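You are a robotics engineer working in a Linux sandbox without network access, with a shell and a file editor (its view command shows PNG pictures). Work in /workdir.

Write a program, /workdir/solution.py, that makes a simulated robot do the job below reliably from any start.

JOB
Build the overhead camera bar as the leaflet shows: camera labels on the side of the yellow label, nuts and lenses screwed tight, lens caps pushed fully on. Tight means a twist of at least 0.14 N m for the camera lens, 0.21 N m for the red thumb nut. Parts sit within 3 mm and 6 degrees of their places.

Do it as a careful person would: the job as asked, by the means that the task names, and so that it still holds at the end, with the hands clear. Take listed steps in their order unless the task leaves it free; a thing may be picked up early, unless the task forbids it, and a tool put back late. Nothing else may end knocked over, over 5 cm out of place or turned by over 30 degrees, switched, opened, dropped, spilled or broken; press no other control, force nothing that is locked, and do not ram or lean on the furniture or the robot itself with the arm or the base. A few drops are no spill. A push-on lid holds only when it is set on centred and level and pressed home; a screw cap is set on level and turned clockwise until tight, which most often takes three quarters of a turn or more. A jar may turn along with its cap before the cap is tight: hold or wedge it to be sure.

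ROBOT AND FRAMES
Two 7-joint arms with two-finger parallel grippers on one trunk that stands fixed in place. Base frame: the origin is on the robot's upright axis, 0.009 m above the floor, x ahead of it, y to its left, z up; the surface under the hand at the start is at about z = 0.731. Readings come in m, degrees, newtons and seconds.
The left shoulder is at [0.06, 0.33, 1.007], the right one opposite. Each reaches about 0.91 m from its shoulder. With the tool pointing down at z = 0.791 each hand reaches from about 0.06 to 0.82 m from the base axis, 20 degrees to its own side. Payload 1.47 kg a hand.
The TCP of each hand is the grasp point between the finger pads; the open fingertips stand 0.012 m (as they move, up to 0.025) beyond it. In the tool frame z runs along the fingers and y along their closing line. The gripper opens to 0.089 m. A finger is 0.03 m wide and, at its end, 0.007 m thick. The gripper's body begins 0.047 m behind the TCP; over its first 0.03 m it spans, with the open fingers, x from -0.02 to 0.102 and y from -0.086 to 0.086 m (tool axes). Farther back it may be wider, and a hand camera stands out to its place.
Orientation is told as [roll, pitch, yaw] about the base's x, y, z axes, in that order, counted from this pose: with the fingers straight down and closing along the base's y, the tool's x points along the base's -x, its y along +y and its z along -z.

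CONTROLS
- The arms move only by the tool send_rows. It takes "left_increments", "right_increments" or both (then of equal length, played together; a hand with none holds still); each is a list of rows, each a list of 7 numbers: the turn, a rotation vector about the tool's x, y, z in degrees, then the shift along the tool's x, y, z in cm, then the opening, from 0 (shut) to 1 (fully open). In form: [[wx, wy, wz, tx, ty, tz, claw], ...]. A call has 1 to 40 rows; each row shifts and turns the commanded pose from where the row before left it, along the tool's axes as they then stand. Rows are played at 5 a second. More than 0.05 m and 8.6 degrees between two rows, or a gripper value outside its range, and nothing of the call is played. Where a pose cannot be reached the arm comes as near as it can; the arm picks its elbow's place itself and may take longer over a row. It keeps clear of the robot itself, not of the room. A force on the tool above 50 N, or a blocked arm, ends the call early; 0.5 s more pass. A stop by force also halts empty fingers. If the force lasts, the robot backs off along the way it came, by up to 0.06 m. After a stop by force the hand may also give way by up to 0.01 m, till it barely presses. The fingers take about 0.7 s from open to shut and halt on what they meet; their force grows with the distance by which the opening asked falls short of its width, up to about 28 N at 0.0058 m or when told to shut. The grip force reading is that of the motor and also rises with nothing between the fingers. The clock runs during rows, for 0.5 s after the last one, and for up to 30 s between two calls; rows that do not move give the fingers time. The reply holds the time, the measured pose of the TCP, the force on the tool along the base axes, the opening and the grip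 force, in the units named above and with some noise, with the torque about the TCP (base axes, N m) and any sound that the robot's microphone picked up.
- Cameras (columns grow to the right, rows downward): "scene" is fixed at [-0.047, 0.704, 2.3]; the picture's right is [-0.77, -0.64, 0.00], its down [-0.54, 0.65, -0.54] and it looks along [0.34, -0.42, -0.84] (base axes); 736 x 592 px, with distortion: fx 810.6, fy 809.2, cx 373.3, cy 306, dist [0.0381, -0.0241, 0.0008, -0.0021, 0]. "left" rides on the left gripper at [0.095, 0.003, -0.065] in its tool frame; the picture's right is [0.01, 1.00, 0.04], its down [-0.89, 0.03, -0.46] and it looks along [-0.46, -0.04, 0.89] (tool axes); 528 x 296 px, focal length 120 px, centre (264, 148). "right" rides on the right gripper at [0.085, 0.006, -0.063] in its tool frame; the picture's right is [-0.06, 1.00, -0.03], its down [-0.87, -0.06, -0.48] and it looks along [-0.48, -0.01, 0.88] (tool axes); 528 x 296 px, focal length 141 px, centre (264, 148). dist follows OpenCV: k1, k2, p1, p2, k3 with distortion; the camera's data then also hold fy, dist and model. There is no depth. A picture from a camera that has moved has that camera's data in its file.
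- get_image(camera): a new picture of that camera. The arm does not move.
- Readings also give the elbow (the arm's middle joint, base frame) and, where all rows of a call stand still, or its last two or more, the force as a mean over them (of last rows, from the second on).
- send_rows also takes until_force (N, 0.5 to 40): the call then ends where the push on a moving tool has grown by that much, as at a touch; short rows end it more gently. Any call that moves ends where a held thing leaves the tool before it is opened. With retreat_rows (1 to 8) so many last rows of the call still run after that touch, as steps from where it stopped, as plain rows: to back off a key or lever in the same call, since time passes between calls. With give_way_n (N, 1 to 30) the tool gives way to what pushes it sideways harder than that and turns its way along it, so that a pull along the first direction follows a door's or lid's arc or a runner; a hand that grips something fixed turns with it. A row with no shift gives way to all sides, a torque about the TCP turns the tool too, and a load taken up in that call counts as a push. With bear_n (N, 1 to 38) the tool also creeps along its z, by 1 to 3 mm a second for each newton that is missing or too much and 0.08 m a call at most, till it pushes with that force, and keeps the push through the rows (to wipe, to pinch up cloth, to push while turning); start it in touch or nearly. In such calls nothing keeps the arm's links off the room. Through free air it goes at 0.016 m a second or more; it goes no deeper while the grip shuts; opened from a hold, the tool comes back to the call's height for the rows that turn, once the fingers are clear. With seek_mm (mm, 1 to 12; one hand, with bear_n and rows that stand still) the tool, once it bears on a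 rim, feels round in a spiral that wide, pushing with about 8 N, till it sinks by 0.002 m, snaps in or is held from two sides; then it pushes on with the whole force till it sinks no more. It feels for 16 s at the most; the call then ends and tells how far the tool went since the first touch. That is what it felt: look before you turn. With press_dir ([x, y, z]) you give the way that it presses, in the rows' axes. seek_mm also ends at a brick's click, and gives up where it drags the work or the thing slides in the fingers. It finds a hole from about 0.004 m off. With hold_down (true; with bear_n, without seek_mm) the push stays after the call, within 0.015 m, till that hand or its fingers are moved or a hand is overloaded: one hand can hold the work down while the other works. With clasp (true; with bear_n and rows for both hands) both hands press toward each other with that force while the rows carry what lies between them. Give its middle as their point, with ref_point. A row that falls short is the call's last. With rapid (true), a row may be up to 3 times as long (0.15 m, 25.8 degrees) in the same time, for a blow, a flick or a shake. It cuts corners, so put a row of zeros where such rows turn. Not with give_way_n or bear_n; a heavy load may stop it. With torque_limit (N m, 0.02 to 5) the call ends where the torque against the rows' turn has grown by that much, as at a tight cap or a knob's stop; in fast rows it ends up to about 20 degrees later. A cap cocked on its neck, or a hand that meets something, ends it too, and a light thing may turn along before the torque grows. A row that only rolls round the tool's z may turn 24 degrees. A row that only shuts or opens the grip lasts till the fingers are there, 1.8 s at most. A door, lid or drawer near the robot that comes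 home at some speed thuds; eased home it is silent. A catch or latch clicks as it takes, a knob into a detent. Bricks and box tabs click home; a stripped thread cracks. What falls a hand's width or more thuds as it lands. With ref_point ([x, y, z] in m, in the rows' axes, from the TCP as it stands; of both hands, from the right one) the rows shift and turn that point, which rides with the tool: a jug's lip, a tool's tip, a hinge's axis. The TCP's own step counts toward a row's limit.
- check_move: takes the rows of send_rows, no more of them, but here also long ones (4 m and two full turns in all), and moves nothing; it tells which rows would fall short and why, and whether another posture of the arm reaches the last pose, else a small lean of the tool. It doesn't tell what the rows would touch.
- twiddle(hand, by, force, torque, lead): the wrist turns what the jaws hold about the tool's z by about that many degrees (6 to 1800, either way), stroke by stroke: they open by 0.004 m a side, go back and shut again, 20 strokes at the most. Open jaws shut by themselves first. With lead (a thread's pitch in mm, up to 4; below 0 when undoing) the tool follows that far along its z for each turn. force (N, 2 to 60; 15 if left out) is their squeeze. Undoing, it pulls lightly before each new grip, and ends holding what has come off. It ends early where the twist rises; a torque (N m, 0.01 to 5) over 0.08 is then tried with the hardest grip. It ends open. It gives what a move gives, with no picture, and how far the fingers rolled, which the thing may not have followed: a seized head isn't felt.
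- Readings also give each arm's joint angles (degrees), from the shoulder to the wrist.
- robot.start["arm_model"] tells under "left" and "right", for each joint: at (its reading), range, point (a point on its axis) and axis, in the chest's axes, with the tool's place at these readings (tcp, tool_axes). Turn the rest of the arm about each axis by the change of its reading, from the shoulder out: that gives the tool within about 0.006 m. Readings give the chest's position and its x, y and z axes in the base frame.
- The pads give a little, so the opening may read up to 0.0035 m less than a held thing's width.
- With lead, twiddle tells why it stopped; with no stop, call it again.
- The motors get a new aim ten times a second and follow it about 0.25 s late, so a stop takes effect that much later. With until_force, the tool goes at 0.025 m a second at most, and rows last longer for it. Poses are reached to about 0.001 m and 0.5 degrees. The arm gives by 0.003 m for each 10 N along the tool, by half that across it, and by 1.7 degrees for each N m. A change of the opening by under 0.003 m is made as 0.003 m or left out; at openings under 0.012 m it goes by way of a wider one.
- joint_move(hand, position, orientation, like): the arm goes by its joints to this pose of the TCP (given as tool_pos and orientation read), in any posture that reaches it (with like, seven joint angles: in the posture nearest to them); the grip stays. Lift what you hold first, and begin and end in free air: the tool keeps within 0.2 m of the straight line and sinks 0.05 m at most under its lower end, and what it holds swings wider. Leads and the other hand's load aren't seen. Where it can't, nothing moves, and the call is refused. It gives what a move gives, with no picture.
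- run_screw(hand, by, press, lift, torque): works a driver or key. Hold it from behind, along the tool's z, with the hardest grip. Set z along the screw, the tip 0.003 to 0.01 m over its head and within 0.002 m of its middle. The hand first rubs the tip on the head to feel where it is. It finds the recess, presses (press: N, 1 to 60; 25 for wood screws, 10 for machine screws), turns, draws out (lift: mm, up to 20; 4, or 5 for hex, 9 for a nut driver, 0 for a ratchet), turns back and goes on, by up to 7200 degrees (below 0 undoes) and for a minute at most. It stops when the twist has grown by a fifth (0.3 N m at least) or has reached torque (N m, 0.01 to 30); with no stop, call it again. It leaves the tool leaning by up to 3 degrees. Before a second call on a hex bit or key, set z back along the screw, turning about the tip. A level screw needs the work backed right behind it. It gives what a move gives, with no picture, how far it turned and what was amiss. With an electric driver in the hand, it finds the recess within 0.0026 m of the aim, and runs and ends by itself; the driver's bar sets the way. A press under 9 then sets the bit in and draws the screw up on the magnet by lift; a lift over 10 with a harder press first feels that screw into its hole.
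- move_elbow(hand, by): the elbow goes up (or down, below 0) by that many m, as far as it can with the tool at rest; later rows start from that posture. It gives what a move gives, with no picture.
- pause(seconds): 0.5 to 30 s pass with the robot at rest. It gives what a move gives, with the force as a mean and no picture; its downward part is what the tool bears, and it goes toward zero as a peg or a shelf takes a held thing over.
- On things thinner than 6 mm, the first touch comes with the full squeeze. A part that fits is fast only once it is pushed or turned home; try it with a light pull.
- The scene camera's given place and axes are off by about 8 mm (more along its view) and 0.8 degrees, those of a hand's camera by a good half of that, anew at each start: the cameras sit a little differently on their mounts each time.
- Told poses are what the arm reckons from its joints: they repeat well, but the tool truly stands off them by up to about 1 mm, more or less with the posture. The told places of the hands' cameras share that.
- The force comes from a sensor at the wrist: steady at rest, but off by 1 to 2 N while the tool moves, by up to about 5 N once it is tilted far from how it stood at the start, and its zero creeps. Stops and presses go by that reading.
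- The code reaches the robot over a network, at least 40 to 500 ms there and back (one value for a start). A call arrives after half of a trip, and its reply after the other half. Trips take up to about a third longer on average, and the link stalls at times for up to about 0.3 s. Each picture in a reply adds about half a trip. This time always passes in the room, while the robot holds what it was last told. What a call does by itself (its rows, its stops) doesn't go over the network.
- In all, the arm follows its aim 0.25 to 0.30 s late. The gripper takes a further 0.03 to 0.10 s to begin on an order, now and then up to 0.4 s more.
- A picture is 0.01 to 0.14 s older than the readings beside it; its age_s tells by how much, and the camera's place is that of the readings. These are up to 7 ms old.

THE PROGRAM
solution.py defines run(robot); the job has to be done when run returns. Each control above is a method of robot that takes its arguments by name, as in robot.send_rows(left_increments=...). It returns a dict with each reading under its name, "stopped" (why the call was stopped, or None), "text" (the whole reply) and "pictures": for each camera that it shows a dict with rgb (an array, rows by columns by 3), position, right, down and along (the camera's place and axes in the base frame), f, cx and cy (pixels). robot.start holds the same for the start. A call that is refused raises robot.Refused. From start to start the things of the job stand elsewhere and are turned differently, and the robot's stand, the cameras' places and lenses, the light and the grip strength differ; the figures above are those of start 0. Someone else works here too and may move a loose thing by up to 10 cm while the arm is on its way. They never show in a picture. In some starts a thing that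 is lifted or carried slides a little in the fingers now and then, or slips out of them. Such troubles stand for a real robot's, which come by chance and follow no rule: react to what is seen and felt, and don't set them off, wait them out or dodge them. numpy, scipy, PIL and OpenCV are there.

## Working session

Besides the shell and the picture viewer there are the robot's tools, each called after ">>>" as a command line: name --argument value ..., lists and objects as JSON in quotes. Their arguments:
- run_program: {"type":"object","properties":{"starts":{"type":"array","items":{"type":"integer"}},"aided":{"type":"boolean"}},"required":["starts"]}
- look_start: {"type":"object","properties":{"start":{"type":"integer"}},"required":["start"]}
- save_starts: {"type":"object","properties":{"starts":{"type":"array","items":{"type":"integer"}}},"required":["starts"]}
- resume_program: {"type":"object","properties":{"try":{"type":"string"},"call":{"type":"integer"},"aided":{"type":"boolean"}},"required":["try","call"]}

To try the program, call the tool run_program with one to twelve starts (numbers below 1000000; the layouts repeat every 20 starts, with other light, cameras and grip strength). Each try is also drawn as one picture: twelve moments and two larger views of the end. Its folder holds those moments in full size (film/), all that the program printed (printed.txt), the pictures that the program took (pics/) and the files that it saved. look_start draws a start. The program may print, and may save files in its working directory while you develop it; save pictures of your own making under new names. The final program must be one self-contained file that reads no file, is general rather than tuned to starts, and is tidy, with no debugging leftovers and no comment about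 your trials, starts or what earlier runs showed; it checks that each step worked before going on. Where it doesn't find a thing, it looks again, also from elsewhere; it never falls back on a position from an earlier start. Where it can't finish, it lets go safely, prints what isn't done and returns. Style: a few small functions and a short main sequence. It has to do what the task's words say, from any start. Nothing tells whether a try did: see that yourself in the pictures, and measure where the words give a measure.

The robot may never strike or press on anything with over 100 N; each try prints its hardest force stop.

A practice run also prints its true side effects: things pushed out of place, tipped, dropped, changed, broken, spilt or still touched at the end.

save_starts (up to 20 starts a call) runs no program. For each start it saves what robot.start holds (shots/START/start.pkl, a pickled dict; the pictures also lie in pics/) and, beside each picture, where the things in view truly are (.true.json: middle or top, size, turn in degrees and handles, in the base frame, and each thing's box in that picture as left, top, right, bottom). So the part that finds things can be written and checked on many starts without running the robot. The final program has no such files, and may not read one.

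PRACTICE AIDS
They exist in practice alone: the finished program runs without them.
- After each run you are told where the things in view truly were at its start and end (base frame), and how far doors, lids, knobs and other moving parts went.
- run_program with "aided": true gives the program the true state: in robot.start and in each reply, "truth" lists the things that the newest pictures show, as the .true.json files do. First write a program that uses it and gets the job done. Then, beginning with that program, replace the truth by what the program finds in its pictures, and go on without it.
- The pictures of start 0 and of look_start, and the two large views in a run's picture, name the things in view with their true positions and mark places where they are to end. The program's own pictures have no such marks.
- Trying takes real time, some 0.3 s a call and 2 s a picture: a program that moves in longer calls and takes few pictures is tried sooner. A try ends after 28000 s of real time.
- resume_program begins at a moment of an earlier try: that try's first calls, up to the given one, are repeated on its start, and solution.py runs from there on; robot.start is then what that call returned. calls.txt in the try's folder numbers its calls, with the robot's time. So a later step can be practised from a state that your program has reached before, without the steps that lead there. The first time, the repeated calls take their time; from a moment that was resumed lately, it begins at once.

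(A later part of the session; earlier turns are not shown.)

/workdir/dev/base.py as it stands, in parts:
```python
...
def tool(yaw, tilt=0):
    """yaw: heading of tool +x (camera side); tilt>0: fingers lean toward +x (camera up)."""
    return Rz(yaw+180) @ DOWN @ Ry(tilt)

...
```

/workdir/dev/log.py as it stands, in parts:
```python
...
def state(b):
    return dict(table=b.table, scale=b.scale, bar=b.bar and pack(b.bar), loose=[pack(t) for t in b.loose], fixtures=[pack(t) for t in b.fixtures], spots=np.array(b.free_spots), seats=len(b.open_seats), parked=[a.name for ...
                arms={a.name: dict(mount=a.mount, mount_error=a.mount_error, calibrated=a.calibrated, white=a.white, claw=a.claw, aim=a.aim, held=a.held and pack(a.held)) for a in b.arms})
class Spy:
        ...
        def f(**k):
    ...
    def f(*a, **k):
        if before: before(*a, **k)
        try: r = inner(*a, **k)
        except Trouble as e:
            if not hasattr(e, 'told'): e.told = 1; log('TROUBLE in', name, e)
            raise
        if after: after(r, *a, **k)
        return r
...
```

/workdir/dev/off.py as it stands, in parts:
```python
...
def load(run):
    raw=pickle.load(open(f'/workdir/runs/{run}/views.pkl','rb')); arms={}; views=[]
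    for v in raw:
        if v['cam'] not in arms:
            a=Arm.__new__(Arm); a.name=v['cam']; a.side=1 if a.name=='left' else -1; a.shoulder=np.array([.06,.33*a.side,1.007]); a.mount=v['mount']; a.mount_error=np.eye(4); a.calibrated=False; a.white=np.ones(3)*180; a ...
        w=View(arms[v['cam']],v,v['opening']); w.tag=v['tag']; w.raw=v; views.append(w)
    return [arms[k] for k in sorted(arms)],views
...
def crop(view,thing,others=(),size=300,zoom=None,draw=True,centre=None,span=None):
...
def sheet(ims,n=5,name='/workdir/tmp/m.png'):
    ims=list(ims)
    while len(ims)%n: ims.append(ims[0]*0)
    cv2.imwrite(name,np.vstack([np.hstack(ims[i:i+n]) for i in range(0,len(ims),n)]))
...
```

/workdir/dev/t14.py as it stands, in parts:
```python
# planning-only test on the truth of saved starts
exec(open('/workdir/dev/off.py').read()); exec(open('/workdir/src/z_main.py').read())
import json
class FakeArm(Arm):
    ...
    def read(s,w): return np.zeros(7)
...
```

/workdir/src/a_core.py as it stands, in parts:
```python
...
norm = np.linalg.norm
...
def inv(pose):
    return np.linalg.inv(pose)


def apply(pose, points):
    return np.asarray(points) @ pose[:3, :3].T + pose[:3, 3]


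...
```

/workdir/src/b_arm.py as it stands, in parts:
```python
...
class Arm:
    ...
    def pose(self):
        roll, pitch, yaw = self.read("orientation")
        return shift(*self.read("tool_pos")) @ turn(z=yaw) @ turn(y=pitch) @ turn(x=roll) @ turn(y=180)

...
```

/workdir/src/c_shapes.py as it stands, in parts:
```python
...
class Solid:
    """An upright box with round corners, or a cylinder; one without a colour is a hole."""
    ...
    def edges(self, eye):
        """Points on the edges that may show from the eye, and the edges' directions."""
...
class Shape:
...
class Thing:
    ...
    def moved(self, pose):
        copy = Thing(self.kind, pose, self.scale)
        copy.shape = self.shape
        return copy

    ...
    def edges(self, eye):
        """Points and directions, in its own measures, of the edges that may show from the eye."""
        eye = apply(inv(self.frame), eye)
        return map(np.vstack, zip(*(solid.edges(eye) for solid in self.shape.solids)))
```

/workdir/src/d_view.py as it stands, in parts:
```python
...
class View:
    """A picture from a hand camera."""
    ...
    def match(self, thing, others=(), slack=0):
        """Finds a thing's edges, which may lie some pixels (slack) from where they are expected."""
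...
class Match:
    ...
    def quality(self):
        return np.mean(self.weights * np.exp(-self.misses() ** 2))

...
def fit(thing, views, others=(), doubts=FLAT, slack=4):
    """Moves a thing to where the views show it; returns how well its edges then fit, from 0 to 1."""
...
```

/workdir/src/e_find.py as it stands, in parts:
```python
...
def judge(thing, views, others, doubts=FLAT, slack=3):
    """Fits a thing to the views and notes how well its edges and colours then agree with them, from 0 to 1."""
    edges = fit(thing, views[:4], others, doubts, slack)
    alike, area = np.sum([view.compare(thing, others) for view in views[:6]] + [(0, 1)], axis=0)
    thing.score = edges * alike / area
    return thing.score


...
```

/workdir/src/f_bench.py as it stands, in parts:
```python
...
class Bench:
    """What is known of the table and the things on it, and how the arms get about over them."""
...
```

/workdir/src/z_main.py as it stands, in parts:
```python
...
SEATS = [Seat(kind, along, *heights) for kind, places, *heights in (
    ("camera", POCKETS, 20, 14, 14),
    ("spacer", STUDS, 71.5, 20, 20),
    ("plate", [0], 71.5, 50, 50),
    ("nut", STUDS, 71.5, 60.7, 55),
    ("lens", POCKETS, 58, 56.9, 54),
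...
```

>>> run_program --starts '[101,103]' --aided true

```text
start 101: the program ran to its end; ended at 163 s after 105 calls; force stops 0; side effects: none; picture: runs/022_start101/film.png
truly, at the start (base frame, m): camera bar middle [0.463, 0.062, 0.779], turned 90.0 degrees; clamp plate middle [0.729, 0.068, 0.758], turned 94.0 degrees; blue camera middle [0.44, 0.324, 0.766], turned 168.0 degrees; ring light middle [0.648, 0.073, 0.751], turned 110.0 degrees; orange lens cap middle [0.758, -0.18, 0.75], turned 61.0 degrees; blue camera middle [0.507, 0.277, 0.766], turned -117.0 degrees; ring light middle [0.775, 0.131, 0.751], turned 94.0 degrees; orange lens cap middle [0.549, -0.268, 0.75], turned -147.0 degrees; blue camera middle [0.606, 0.134, 0.766], turned 108.0 degrees; ring light middle [0.602, -0.458, 0.751], turned -33.0 degrees; orange lens cap middle [0.654, -0.03, 0.75], turned -118.0 degrees; bar spacer middle [0.654, 0.296, 0.759], turned -53.0 degrees; bar spacer middle [0.583, 0.187, 0.759], turned -65.0 degrees; camera lens middle [0.588, 0.342, 0.76], turned 108.0 degrees; camera lens middle [0.67, 0.407, 0.76], turned -50.0 degrees; camera lens middle [0.547, 0.4, 0.76], turned -14.0 degrees
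truly, at the end (base frame, m): camera bar middle [0.463, 0.062, 0.779], turned 90.0 degrees; clamp plate middle [0.729, 0.068, 0.758], turned 94.0 degrees; blue camera middle [0.44, 0.324, 0.766], turned 168.0 degrees; ring light middle [0.648, 0.073, 0.751], turned 110.0 degrees; orange lens cap middle [0.758, -0.18, 0.75], turned 61.0 degrees; blue camera middle [0.507, 0.277, 0.766], turned -117.0 degrees; ring light middle [0.775, 0.131, 0.751], turned 94.0 degrees; orange lens cap middle [0.549, -0.268, 0.75], turned -147.0 degrees; blue camera middle [0.606, 0.134, 0.766], turned 108.0 degrees; ring light middle [0.602, -0.458, 0.751], turned -33.0 degrees; orange lens cap middle [0.654, -0.03, 0.75], turned -118.0 degrees; bar spacer middle [0.654, 0.296, 0.759], turned -53.0 degrees; bar spacer middle [0.583, 0.187, 0.759], turned -65.0 degrees; camera lens middle [0.588, 0.342, 0.76], turned 108.0 degrees; camera lens middle [0.67, 0.407, 0.76], turned -50.0 degrees; camera lens middle [0.547, 0.4, 0.76], turned -14.0 degrees
stopped: the table is not to be felt
not done: the camera -125 mm along the bar
not done: the camera 0 mm along the bar
not done: the camera 125 mm along the bar
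not done: the spacer -62.5 mm along the bar
not done: the spacer 62.5 mm along the bar
not done: the plate 0 mm along the bar
not done: the nut -62.5 mm along the bar
not done: the nut 62.5 mm along the bar
not done: the lens -125 mm along the bar
not done: the lens 0 mm along the bar
not done: the lens 125 mm along the bar
not done: the ring light -125 mm along the bar
not done: the ring light 0 mm along the bar
not done: the ring light 125 mm along the bar
not done: the cap -125 mm along the bar
not done: the cap 0 mm along the bar
not done: the cap 125 mm along the bar
end clock 162.8 real 106 cpu 9

start 103: the program ran to its end; ended at 2084 s after 1143 calls; force stops 0; side effects: none; picture: runs/022_start103/film.png
truly, at the start (base frame, m): camera bar middle [0.44, -0.018, 0.769], turned 49.0 degrees; clamp plate middle [0.644, 0.008, 0.75], turned -99.0 degrees; blue camera middle [0.495, 0.314, 0.756], turned 58.0 degrees; ring light middle [0.716, -0.402, 0.741], turned 136.0 degrees; orange lens cap middle [0.41, -0.278, 0.741], turned -5.0 degrees; blue camera middle [0.729, 0.408, 0.756], turned -36.0 degrees; ring light middle [0.53, -0.273, 0.741], turned 73.0 degrees; orange lens cap middle [0.637, -0.479, 0.741], turned 171.0 degrees; blue camera middle [0.587, 0.299, 0.756], turned -141.0 degrees; ring light middle [0.433, -0.168, 0.741], turned 158.0 degrees; orange lens cap middle [0.512, -0.187, 0.741], turned -75.0 degrees; bar spacer middle [0.771, 0.283, 0.749], turned -38.0 degrees; bar spacer middle [0.582, 0.18, 0.749], turned 64.0 degrees; camera lens middle [0.378, 0.331, 0.75], turned -69.0 degrees; camera lens middle [0.479, 0.426, 0.75], turned -54.0 degrees; camera lens middle [0.583, 0.224, 0.75], turned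 -147.0 degrees
truly, at the end (base frame, m): camera bar middle [0.441, -0.018, 0.769], turned 50.0 degrees; clamp plate middle [0.644, 0.008, 0.75], turned -99.0 degrees; blue camera middle [0.363, -0.109, 0.769], turned 50.0 degrees; ring light middle [0.716, -0.402, 0.741], turned 136.0 degrees; orange lens cap middle [0.41, -0.278, 0.741], turned -5.0 degrees; blue camera middle [0.345, 0.059, 0.756], turned -38.0 degrees; ring light middle [0.53, -0.273, 0.741], turned 73.0 degrees; orange lens cap middle [0.637, -0.479, 0.741], turned 171.0 degrees; blue camera middle [0.441, -0.018, 0.769], turned 49.0 degrees; ring light middle [0.433, -0.168, 0.741], turned 158.0 degrees; orange lens cap middle [0.512, -0.187, 0.741], turned -75.0 degrees; bar spacer middle [0.771, 0.283, 0.749], turned -38.0 degrees; bar spacer middle [0.582, 0.18, 0.749], turned 64.0 degrees; camera lens middle [0.378, 0.331, 0.75], turned -69.0 degrees; camera lens middle [0.479, 0.426, 0.75], turned -54.0 degrees; camera lens middle [0.583, 0.224, 0.75], turned -147.0 degrees
the bar has moved; looking again
the camera slid in the fingers; looking again
stopped in row 7 (left hand): the held thing left the tool; the commanded pose is now the measured one; looking again
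the bar has moved; looking again
the bar has moved; looking again
the bar has moved; looking again
the bar has moved; looking again
joint_move was refused: it found no way there; nothing moved; looking again
stopped: the bar has moved
not done: the camera 125 mm along the bar
not done: the spacer -62.5 mm along the bar
not done: the spacer 62.5 mm along the bar
not done: the plate 0 mm along the bar
not done: the nut -62.5 mm along the bar
not done: the nut 62.5 mm along the bar
not done: the lens -125 mm along the bar
not done: the lens 0 mm along the bar
not done: the lens 125 mm along the bar
not done: the ring light -125 mm along the bar
not done: the ring light 0 mm along the bar
not done: the ring light 125 mm along the bar
not done: the cap -125 mm along the bar
not done: the cap 0 mm along the bar
not done: the cap 125 mm along the bar
end clock 2083.6 real 1290 cpu 178
```

```bash
cd /workdir; cat runs/022_start101/log.txt; grep -v "^      " runs/022_start103/log.txt | cut -c1-170 | head -70; sed -n 4,24p runs/022_start103/log.txt | awk '{printf "%s %s; ", $1, $NF}'
```

```text
 124.7 c95 p44 seen 766.2
 155.4 c102 p44 TROUBLE in touch_table the table is not to be felt
 151.1 c96 p44 seen 744.3
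 181.8 c102 p44 touched 734.6
 214.0 c108 p47 inspect bar [440.8 -17.7 768.5] up1 h49 sc0.46 err [ 0.8  0.3 -0.4] yaw 0 tilt 0
 214.0 c108 p47 survey table 734.6 scale 0.9473 17 
 244.8 c117 p50 inspect camera [495.1 314.2 755.5] up1 h58 sc0.42 err [ 0.1  0.2 -0.5] yaw 0 tilt 0
 251.9 c121 p51  approach camera [494.2 314.2 755.5] up1 h58 sc0.34 err [-0.8  0.2 -0.5] yaw 0 tilt 0
 256.4 c123 p51  picked left lean 0 0 w 38.4/37.9 [0.1 0.1 0. ] J [  5.5  13.7  -3.4 136.2   1.9  30.2 -30.9]
 256.4 c124 p52   hold [-0.6  0.7 19.4] sc0.43 err [-1.6  0.2 -1.1] yaw 1 tilt 0
 264.9 c128 p53   hold [-0.6  0.8 19.4] sc0.39 err [-0.9  0.2 -1.4] yaw 1 tilt 0
 268.0 c130 p54   hold [-0.6  0.9 19.4] sc0.40 err [-1.   0.8 -1.1] yaw 1 tilt 0
 268.0 c130 p54 TROUBLE in put_in_seat the bar has moved
 421.3 c228 p94 survey table 734.6 scale 0.9473 17 
 451.7 c235 p97 inspect camera [346.6  56.  755.5] up1 h38 sc0.45 err [ 0.6  0.  -0.5] yaw 1 tilt 0
 459.0 c239 p98  approach camera [346.5  55.5 755.5] up1 h38 sc0.52 err [ 0.5 -0.5 -0.5] yaw 1 tilt 0
 463.3 c241 p98  picked right lean 0 0 w 38.1/37.9 [ 0.6  0.7 -0.2] J [ 57.   20.2  -3.6 126.1   2.6  33.8  13.6]
 463.3 c242 p99   hold [-1.2  0.1 19.3] sc0.54 err [-0.2 -0.3 -0.9] yaw 0 tilt 0
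 468.7 c245 p100 TROUBLE in check_hold the camera slid in the fingers
 619.5 c341 p140 survey table 734.6 scale 0.9473 17 
 648.4 c349 p143 inspect camera [344.5  58.3 755.5] up1 h57 sc0.39 err [-0.5  0.3 -0.5] yaw 0 tilt 0
 667.1 c356 p144  approach camera [344.9  57.7 755.5] up1 h58 sc0.48 err [-0.1 -0.3 -0.5] yaw 1 tilt 0
 671.6 c358 p144  picked right lean 0 0 w 38.4/37.9 [ 0.7  0.5 -0.1] J [ 53.2  20.3   0.4 125.8  -0.3  34.1  -3.9]
 671.6 c359 p145   hold [-0.6 -0.1 19.5] sc0.49 err [ 0.  -1.  -0.9] yaw -0 tilt 0
 677.2 c362 p146   hold [-0.7 -0.1 19.5] sc0.46 err [-1.  -0.1 -0.9] yaw -0 tilt 0
 680.3 c364 p147   hold [-0.6 -0.1 19.5] sc0.40 err [-0.5  0.  -1.2] yaw -1 tilt 0
 682.1 c365 p147   bar bar [440.5 -18.1 768.5] up1 h49 sc0.51 err [ 0.5 -0.1 -0.4] yaw 0 tilt 0 lag [-0.4 -0.3  0.5] [ 0.3  0.6 -1.1]
 689.6 c367 p147   wiggled at 3.9 [-1.2 -1.1 -1.6]
 696.5 c370 p147   wiggled at 2.4 [-1.2 -1.3 -0.5]
 700.0 c372 p147   in 0.1 [0.4 0.5 0. ]
 712.7 c380 p150 inspect camera [ 363.9 -108.5  768.7] up1 h50 sc0.42 err [ 0.9  0.5 -0.3] yaw 0 tilt 0
 712.7 c380 p150 DONE camera -125
 729.5 c389 p153 inspect camera [586.9 298.9 755.5] up1 h-141 sc0.43 err [-0.1 -0.1 -0.5] yaw 0 tilt 0
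 736.7 c393 p154  approach camera [586.9 298.7 755.5] up1 h-142 sc0.51 err [-0.1 -0.3 -0.5] yaw -1 tilt 0
 740.9 c395 p154  picked left lean 0 0 w 38.4/37.9 [-0.1  0.2  0.5] J [ 11.3  27.3  -8.2 115.1   5.8  38.   37.8]
 740.9 c396 p155   hold [-1.   0.6 18.5] sc0.51 err [-0.5 -0.8 -1. ] yaw 1 tilt 0
 743.4 c397 p155   ! send_rows stopped in row 7 (left hand): the held thing left the tool; the commanded pose is now the measured one   [586.6 299.  877.6] [-0.3, 0.3, 0.
 743.4 c397 p155 TROUBLE in go_over stopped in row 7 (left hand): the held thing left the tool; the commanded pose is now the measured one
 880.7 c489 p195 survey table 734.6 scale 0.9473 16 
 914.8 c498 p198 inspect camera [542.  388.4 753.6] up0 h67 sc0.44 err [-0.   0.4 -0.4] yaw 0 tilt 90
 922.7 c502 p199  approach camera [542.1 387.3 753.6] up0 h67 sc0.49 err [ 0.1 -0.7 -0.4] yaw -0 tilt 90
 927.4 c504 p199  picked left lean -30 90 w 38.4/37.9 [-0.4 -0.1  0.7] J [ -7.8  35.4 -10.7 103.4  31.3  66.5  30.1]
 962.3 c518 p202 inspect camera [543.9 -92.5 755.5] up1 h-24 sc0.42 err [-0.1  0.5 -0.5] yaw -1 tilt 0
 969.5 c522 p203  approach camera [543.3 -92.9 755.5] up1 h-22 sc0.42 err [-0.7  0.1 -0.5] yaw 1 tilt 0
 974.2 c524 p203  picked left lean 0 0 w 38.4/37.9 [0.2 0.3 0.5] J [39.6 46.5  2.  81.4 -1.6 52.3 19.6]
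 974.2 c525 p204   hold [-1.2  1.1 19. ] sc0.36 err [-1.4  0.3 -1.1] yaw 1 tilt 0
 980.3 c528 p205   hold [-1.2  0.5 19. ] sc0.46 err [-0.6 -1.1 -0.9] yaw -0 tilt 0
 983.3 c530 p206   hold [-1.1  0.6 19. ] sc0.45 err [-0.1 -0.7 -0.8] yaw 0 tilt 0
 985.1 c531 p206   bar bar [441.4 -17.7 768.5] up1 h50 sc0.47 err [ 0.4  0.3 -0.4] yaw -0 tilt 0 lag [0.6 0.4 0.4] [ 0.1  0.2 -0.6]
 992.9 c533 p206   wiggled at 3.7 [-1.8 -2.6 -1. ]
 999.8 c536 p206   wiggled at 2.7 [-1.3  1.  -0.2]
1003.0 c538 p206   in 0.0 [0.  0.4 0.5]
1016.6 c546 p209 inspect camera [441.1 -17.6 768.7] up1 h49 sc0.34 err [ 0.1  0.4 -0.3] yaw 0 tilt 0
1016.6 c546 p209 DONE camera 0
1031.1 c553 p212 inspect camera [728.7 408.  755.5] up1 h-36 sc0.43 err [-0.3 -0.  -0.5] yaw 0 tilt 0
1038.2 c557 p213  approach camera [728.  408.  755.5] up1 h-36 sc0.40 err [-1.   0.  -0.5] yaw -0 tilt 0
1043.0 c559 p213  picked left lean 0 0 w 38.4/37.9 [-0.1  0.4  0.3] J [-10.8  53.6   6.5  69.   -6.2  57.8 -39.8]
1043.0 c560 p214   hold [-0.4  0.7 19. ] sc0.36 err [-1.3  0.3 -1. ] yaw 1 tilt 0
1050.0 c563 p215   hold [-0.6  0.6 19. ] sc0.46 err [-0.7 -0.5 -1.1] yaw -0 tilt 0
1053.0 c565 p216   hold [-0.5  0.6 19. ] sc0.44 err [ 0.  -0.4 -1.3] yaw 0 tilt 0
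1053.0 c565 p216 TROUBLE in put_in_seat the bar has moved
1206.1 c662 p256 survey table 734.6 scale 0.9473 15 
1235.9 c669 p259 inspect camera [345.9  57.1 755.5] up1 h-37 sc0.42 err [ 0.9  0.1 -0.5] yaw 0 tilt 0
1243.1 c673 p260  approach camera [345.2  56.7 755.5] up1 h-37 sc0.48 err [ 0.2 -0.3 -0.5] yaw -0 tilt 0
1247.9 c675 p260  picked right lean 0 0 w 38.4/37.9 [1.3 2.3 0.3] J [ 60.1  20.4  -6.4 126.2   4.1  33.6  -2.2]
1247.9 c676 p261   hold [-0.8 -0.1 18.5] sc0.49 err [-0.1 -0.7 -0.8] yaw 0 tilt 0
1254.2 c679 p262   hold [-0.7  0.1 18.5] sc0.34 err [ 0.9 -0.2 -0.7] yaw 1 tilt 0
1257.2 c681 p263   hold [-0.6  0.1 18.5] sc0.34 err [ 1.1 -0.3 -0.4] yaw 1 tilt 0
1257.2 c681 p263 TROUBLE in put_in_seat the bar has moved
1411.4 c778 p303 survey table 734.6 scale 0.9473 15 
1440.1 c786 p306 inspect camera [344.5  58.9 755.5] up1 h-39 sc0.40 err [ 0.5  0.9 -0.5] yaw -1 tilt 0
1458.7 c793 p307  approach camera [344.7  57.9 755.5] up1 h-38 sc0.46 err [ 0.7 -0.1 -0.5] yaw 0 tilt 0
214.0 17; bar sc0.44; plate sc0.51; camera sc0.39; camera sc0.37; camera sc0.37; cap sc0.59; cap sc0.59; cap sc0.56; nut sc0.33; nut sc0.33; lens sc0.54; lens sc0.52; lens sc0.50; ring sc0.67; ring sc0.65; ring sc0.63; spacer sc0.37; spacer sc0.34; leaflet sc0.00; 244.8 0; 
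```

```bash
cd /workdir && grep -E "TROUBLE|!|picked" runs/022_start103/log.txt | cut -c1-150 | tail -12; cat >> dev/off.py <<'EOF'
exec(open('/workdir/src/z_main.py').read())
def unpack(p):
    t=Thing(*p[:3])
    if p[3]: t.shape=Shape(*[Solid(*s) for s in p[3]])
    return t
class Rec:
    def __init__(s,run):
        s.dir=glob.glob(f'/workdir/runs/{run}')[0]; s.raw={}
        with open(s.dir+'/views.pkl','rb') as f:
            while f.peek(1): v=pickle.load(f); s.raw[v['n']]=v
        s.files=sorted([f for f in glob.glob(s.dir+'/pics/*.png') if not os.path.basename(f).startswith('000')],key=lambda f:int(os.path.basename(f).split('_')[0]))
        s.files=s.files[len(s.files)-len(s.raw):]; s.first=min(s.raw)
    def bench(s,n):
        st=s.raw[n]['state']; b=Bench.__new__(Bench); b.arms=[]
        for name,d in st['arms'].items():
            a=Arm.__new__(Arm); a.name=name; a.side=1 if name=='left' else -1; a.shoulder=np.array([.06,.33*a.side,1.007]); a.__dict__.update(d); a.held=d['held'] and unpack(d['held']); b.arms.append(a)
        b.table,b.scale,b.free_spots=st['table'],st['scale'],list(st['spots']); b.bar=st['bar'] and unpack(st['bar']); b.loose=[unpack(p) for p in st['loose']]; b.fixtures=[unpack(p) for p in st['fixtures']]
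        b.open_seats=SEATS[len(SEATS)-st['seats']:]; b.parked={a for a in b.arms if a.name in st['parked']}
        return b
    def view(s,n,b=None):
        b=b or s.bench(n); v=dict(s.raw[n]); v['rgb']=cv2.imread(s.files[n-s.first])[:,:,::-1]
        w=View(b.arms[v['cam']=='right'],v,v['opening']); w.raw=v; w.bench=b; w.n=n; return w
def overlay(v,things,k=1.4):
    im=cv2.resize(np.ascontiguousarray(v.raw['rgb'][:,:,::-1]),None,fx=k,fy=k,interpolation=cv2.INTER_CUBIC)
    for t in things:
        for p in (v.edges(t,things)[1]+.5)*k-.5: cv2.circle(im,tuple(np.round(p*16).astype(int)),10,(0,255,0),-1,cv2.LINE_AA,4)
    cv2.putText(im,str(v.n),(5,20),0,.6,(0,0,255),2); return im
def held(v): return v.arm.held.moved(v.tool@v.arm.held.pose)
EOF
cat > dev/show.py <<'EOF'
exec(open('/workdir/dev/off.py').read())
r=Rec(sys.argv[1]); ims=[]
for n in map(int,sys.argv[2:]):
    v=r.view(n); b=v.bench; ims.append(overlay(v,[t for t in b.things if 'stand' not in t.kind and 'rest' not in t.kind]+([held(v)] if v.arm.held else [])))
sheet(ims,2)
EOF
python3 dev/show.py 022_start103 54 99 100 147 216 263
```

```text
 974.2 c524 p203  picked left lean 0 0 w 38.4/37.9 [0.2 0.3 0.5] J [39.6 46.5  2.  81.4 -1.6 52.3 19.6]
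1043.0 c559 p213  picked left lean 0 0 w 38.4/37.9 [-0.1  0.4  0.3] J [-10.8  53.6   6.5  69.   -6.2  57.8 -39.8]
1053.0 c565 p216 TROUBLE in put_in_seat the bar has moved
1247.9 c675 p260  picked right lean 0 0 w 38.4/37.9 [1.3 2.3 0.3] J [ 60.1  20.4  -6.4 126.2   4.1  33.6  -2.2]
1257.2 c681 p263 TROUBLE in put_in_seat the bar has moved
1463.5 c795 p307  picked right lean 0 0 w 38.4/37.9 [1.4 1.4 0.2] J [ 51.   20.3   2.8 126.1  -2.2  33.6   3. ]
1473.0 c801 p310 TROUBLE in put_in_seat the bar has moved
1677.2 c914 p354  picked right lean 0 0 w 38.4/37.9 [1.  1.9 0.4] J [ 50.5  20.4   3.2 125.8  -2.1  33.9   3.2]
1686.7 c920 p357 TROUBLE in put_in_seat the bar has moved
1871.5 c1026 p400 TROUBLE in go_over joint_move was refused: it found no way there; nothing moved
2052.2 c1129 p444  picked right lean 0 0 w 38.1/37.9 [1.1 1.6 0.7] J [ 59.8  20.3  -6.  126.1   3.4  33.6  -0.9]
2061.7 c1135 p447 TROUBLE in put_in_seat the bar has moved
```

View /workdir/tmp/m.png

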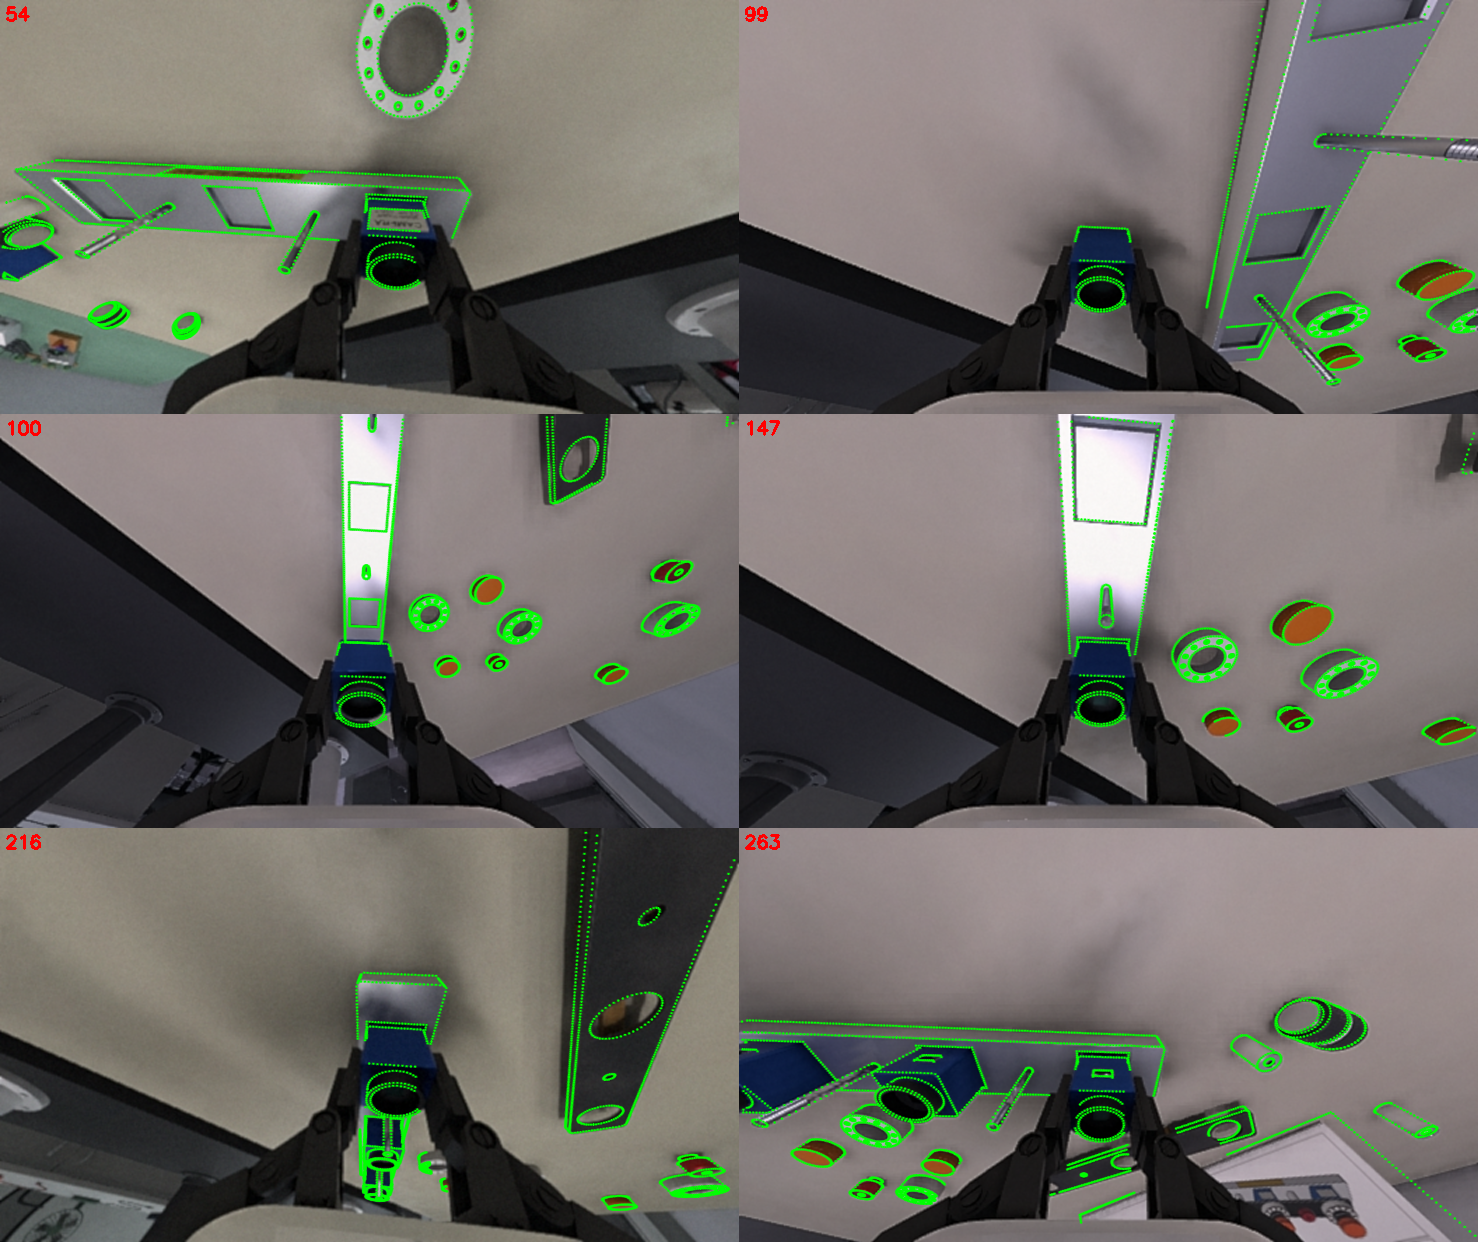

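```bash
cd /workdir && awk '{d=$2-p; p=$2; t[$4]+=d; n[$4]++; if($4=="joint_move") s=s" "d} END{for(k in t) print k,n[k],t[k]; print s}' runs/022_start103/calls.txt; cat > dev/t12.py <<'EOF'
exec(open('/workdir/dev/off.py').read())
np.set_printoptions(precision=1)
r=Rec('022_start103')
print(r.bench(400).arms[1].aim[:3,3]*1000,r.bench(400).arms[0].aim[:3,3]*1000,r.raw[400]['cam'])
for n in sorted(r.raw):
    if not any(a['held'] for a in r.raw[n]['state']['arms'].values()) or n>270: continue
    v=r.view(n); b=v.bench; p=held(v); c=p.centre; q0=v.match(p).quality(); q1=fit(p,[v],slack=3); d=(p.centre-c)@v.tool[:3,:3]*1000
    e=fit(b.bar,[v],b.things+[p])
    print(n,'held q %.2f -> %.2f'%(q0,q1),d,'bar e%.2f s%.2f'%(e,judge(b.bar,[v],b.things+[p])))
EOF
python3 dev/t12.py
```

```text
get_image 445 119.2
joint_move 118 206.5
send_rows 579 1757.9
 3.7 3.9 1.7 1.5 1.5 2.5 1.5 1.5 1.5 1.3 1.4 1.5 2.7 1.5 1.3 1.6 1.6 1.4 1.4 1.5 2.4 1.6 1.4 1.5 1.5 1.5 2.1 2 1.6 1.5 1.5 1.4 2.4 1.6 1.5 1.5 1.6 1.4 1.6 3.6 2.1 2.6 1.5 1.8 1.6 1.5 1.4 1.3 2.4 1.6 1.5 1.6 1.6 2.4 1.6 1.5 1.5 1.8 1.4 1.5 1.6 1.5 2.4 1.5 1.5 1.5 1.5 1.4 2.2 1.8 1.6 1.4 1.4 1.4 2.5 1.6 1.5 1.5 1.6 1.4 1.5 3.5 2.1 1.7 1.6 1.4 1.4 2.4 1.6 1.6 1.4 1.5 1.4 1.6 3.3 2.2 1.6 1.5 1.5 1.4 2.5 1.6 1.6 1.5 1.5 1.5 1.6 1.6 1.7 1.5 1.4 2.5 1.6 1.5 1.4 1.4 1.9 3.3
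[ 300. -620. 1020.] [159.9  47.5 894.6] left
52 held q 0.48 -> 0.63 [-0.8  0.4 -0. ] bar e0.00 s0.00
53 held q 0.65 -> 0.65 [ 0.   0.1 -0. ] bar e0.52 s0.42
54 held q 0.63 -> 0.64 [ 0.   0.1 -0. ] bar e0.38 s0.32
99 held q 0.47 -> 0.75 [-1.2  0.2 -0. ] bar e0.46 s0.38
100 held q 0.24 -> 0.62 [ 3.5 -0.2  0. ] bar e0.76 s0.48
145 held q 0.56 -> 0.70 [-0.7  0.4  0. ] bar e0.52 s0.41
146 held q 0.76 -> 0.76 [-0.1 -0.  -0. ] bar e0.76 s0.48
147 held q 0.62 -> 0.62 [ 0.1  0.  -0. ] bar e0.77 s0.51
155 held q 0.46 -> 0.72 [-1.2  0.2 -0. ] bar e0.75 s0.36
204 held q 0.38 -> 0.55 [-1.2  0.3  0. ] bar e0.39 s0.32
205 held q 0.67 -> 0.72 [-0.  -0.6  0. ] bar e0.72 s0.53
206 held q 0.66 -> 0.67 [ 0.1  0.  -0. ] bar e0.66 s0.47
214 held q 0.46 -> 0.56 [-0.8  0.1  0. ] bar e0.00 s0.00
215 held q 0.71 -> 0.72 [-0.1 -0.1 -0. ] bar e0.63 s0.52
216 held q 0.66 -> 0.67 [ 0.1 -0.   0. ] bar e0.55 s0.32
261 held q 0.60 -> 0.72 [-0.7 -0.2 -0. ] bar e0.54 s0.42
262 held q 0.62 -> 0.64 [0.1 0.2 0. ] bar e0.48 s0.40
263 held q 0.56 -> 0.57 [ 0.1 -0.   0. ] bar e0.48 s0.33
```

```bash
cd /workdir && cat > dev/t12.py <<'EOF'
exec(open('/workdir/dev/off.py').read())
np.set_printoptions(precision=1)
r=Rec('022_start103'); ims=[]
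for n in (99,100,145,146,147,52,53,54):
    v=r.view(n); p=held(v); t=min([t for t in v.raw['truth'] if t['name']=='blue camera'],key=lambda t:norm(t['centre']-p.centre))
    ims.append(crop(v,p,[],350,centre=p.centre,span=45,draw=False))
    q=fit(p,[v],doubts=np.array([.003,.003,.003,3,3,3]),slack=3)
    print(n,apply(inv(v.tool),t['centre'])*1000,t['tilt'],v.raw['opening'],'fit6',apply(inv(v.tool),p.centre)*1000,np.degrees(p.pose[:3,2]@v.tool[:3,:2]),round(q,2))
sheet(ims[:2],2)
EOF
python3 dev/t12.py
```

```text
99 [-0.9 -0.1 18.5] 0 0.0381 fit6 [-1.2  0.1 19.6] [-0.9 -0.2] 0.77
100 [-0.1 -0.  22.1] 0 0.0381 fit6 [-0.5  0.2 22.3] [-0.1 -0.4] 0.79
145 [ 0.2 -0.7 18.6] 0 0.0384 fit6 [-0.8 -0.1 19.9] [-0.9 -0.2] 0.71
146 [-0.   0.6 18.7] 0 0.0384 fit6 [-0.3 -0.1 19.1] [-0.3 -0.1] 0.78
147 [-0.4  0.3 18.4] 0 0.0384 fit6 [ 1.1  0.2 18.8] [-2.3 -0.4] 0.67
52 [ 0.9 -0.  18.3] 0 0.0384 fit6 [-0.4  0.5 19.5] [-1.   0.6] 0.65
53 [ 0.2  0.3 18. ] 0 0.0384 fit6 [-0.6  0.7 19.5] [-0.5  0.6] 0.66
54 [ 0.8  0.9 18.4] 0 0.0384 fit6 [-0.1  0.4 19.3] [-1.4  1.2] 0.64
```

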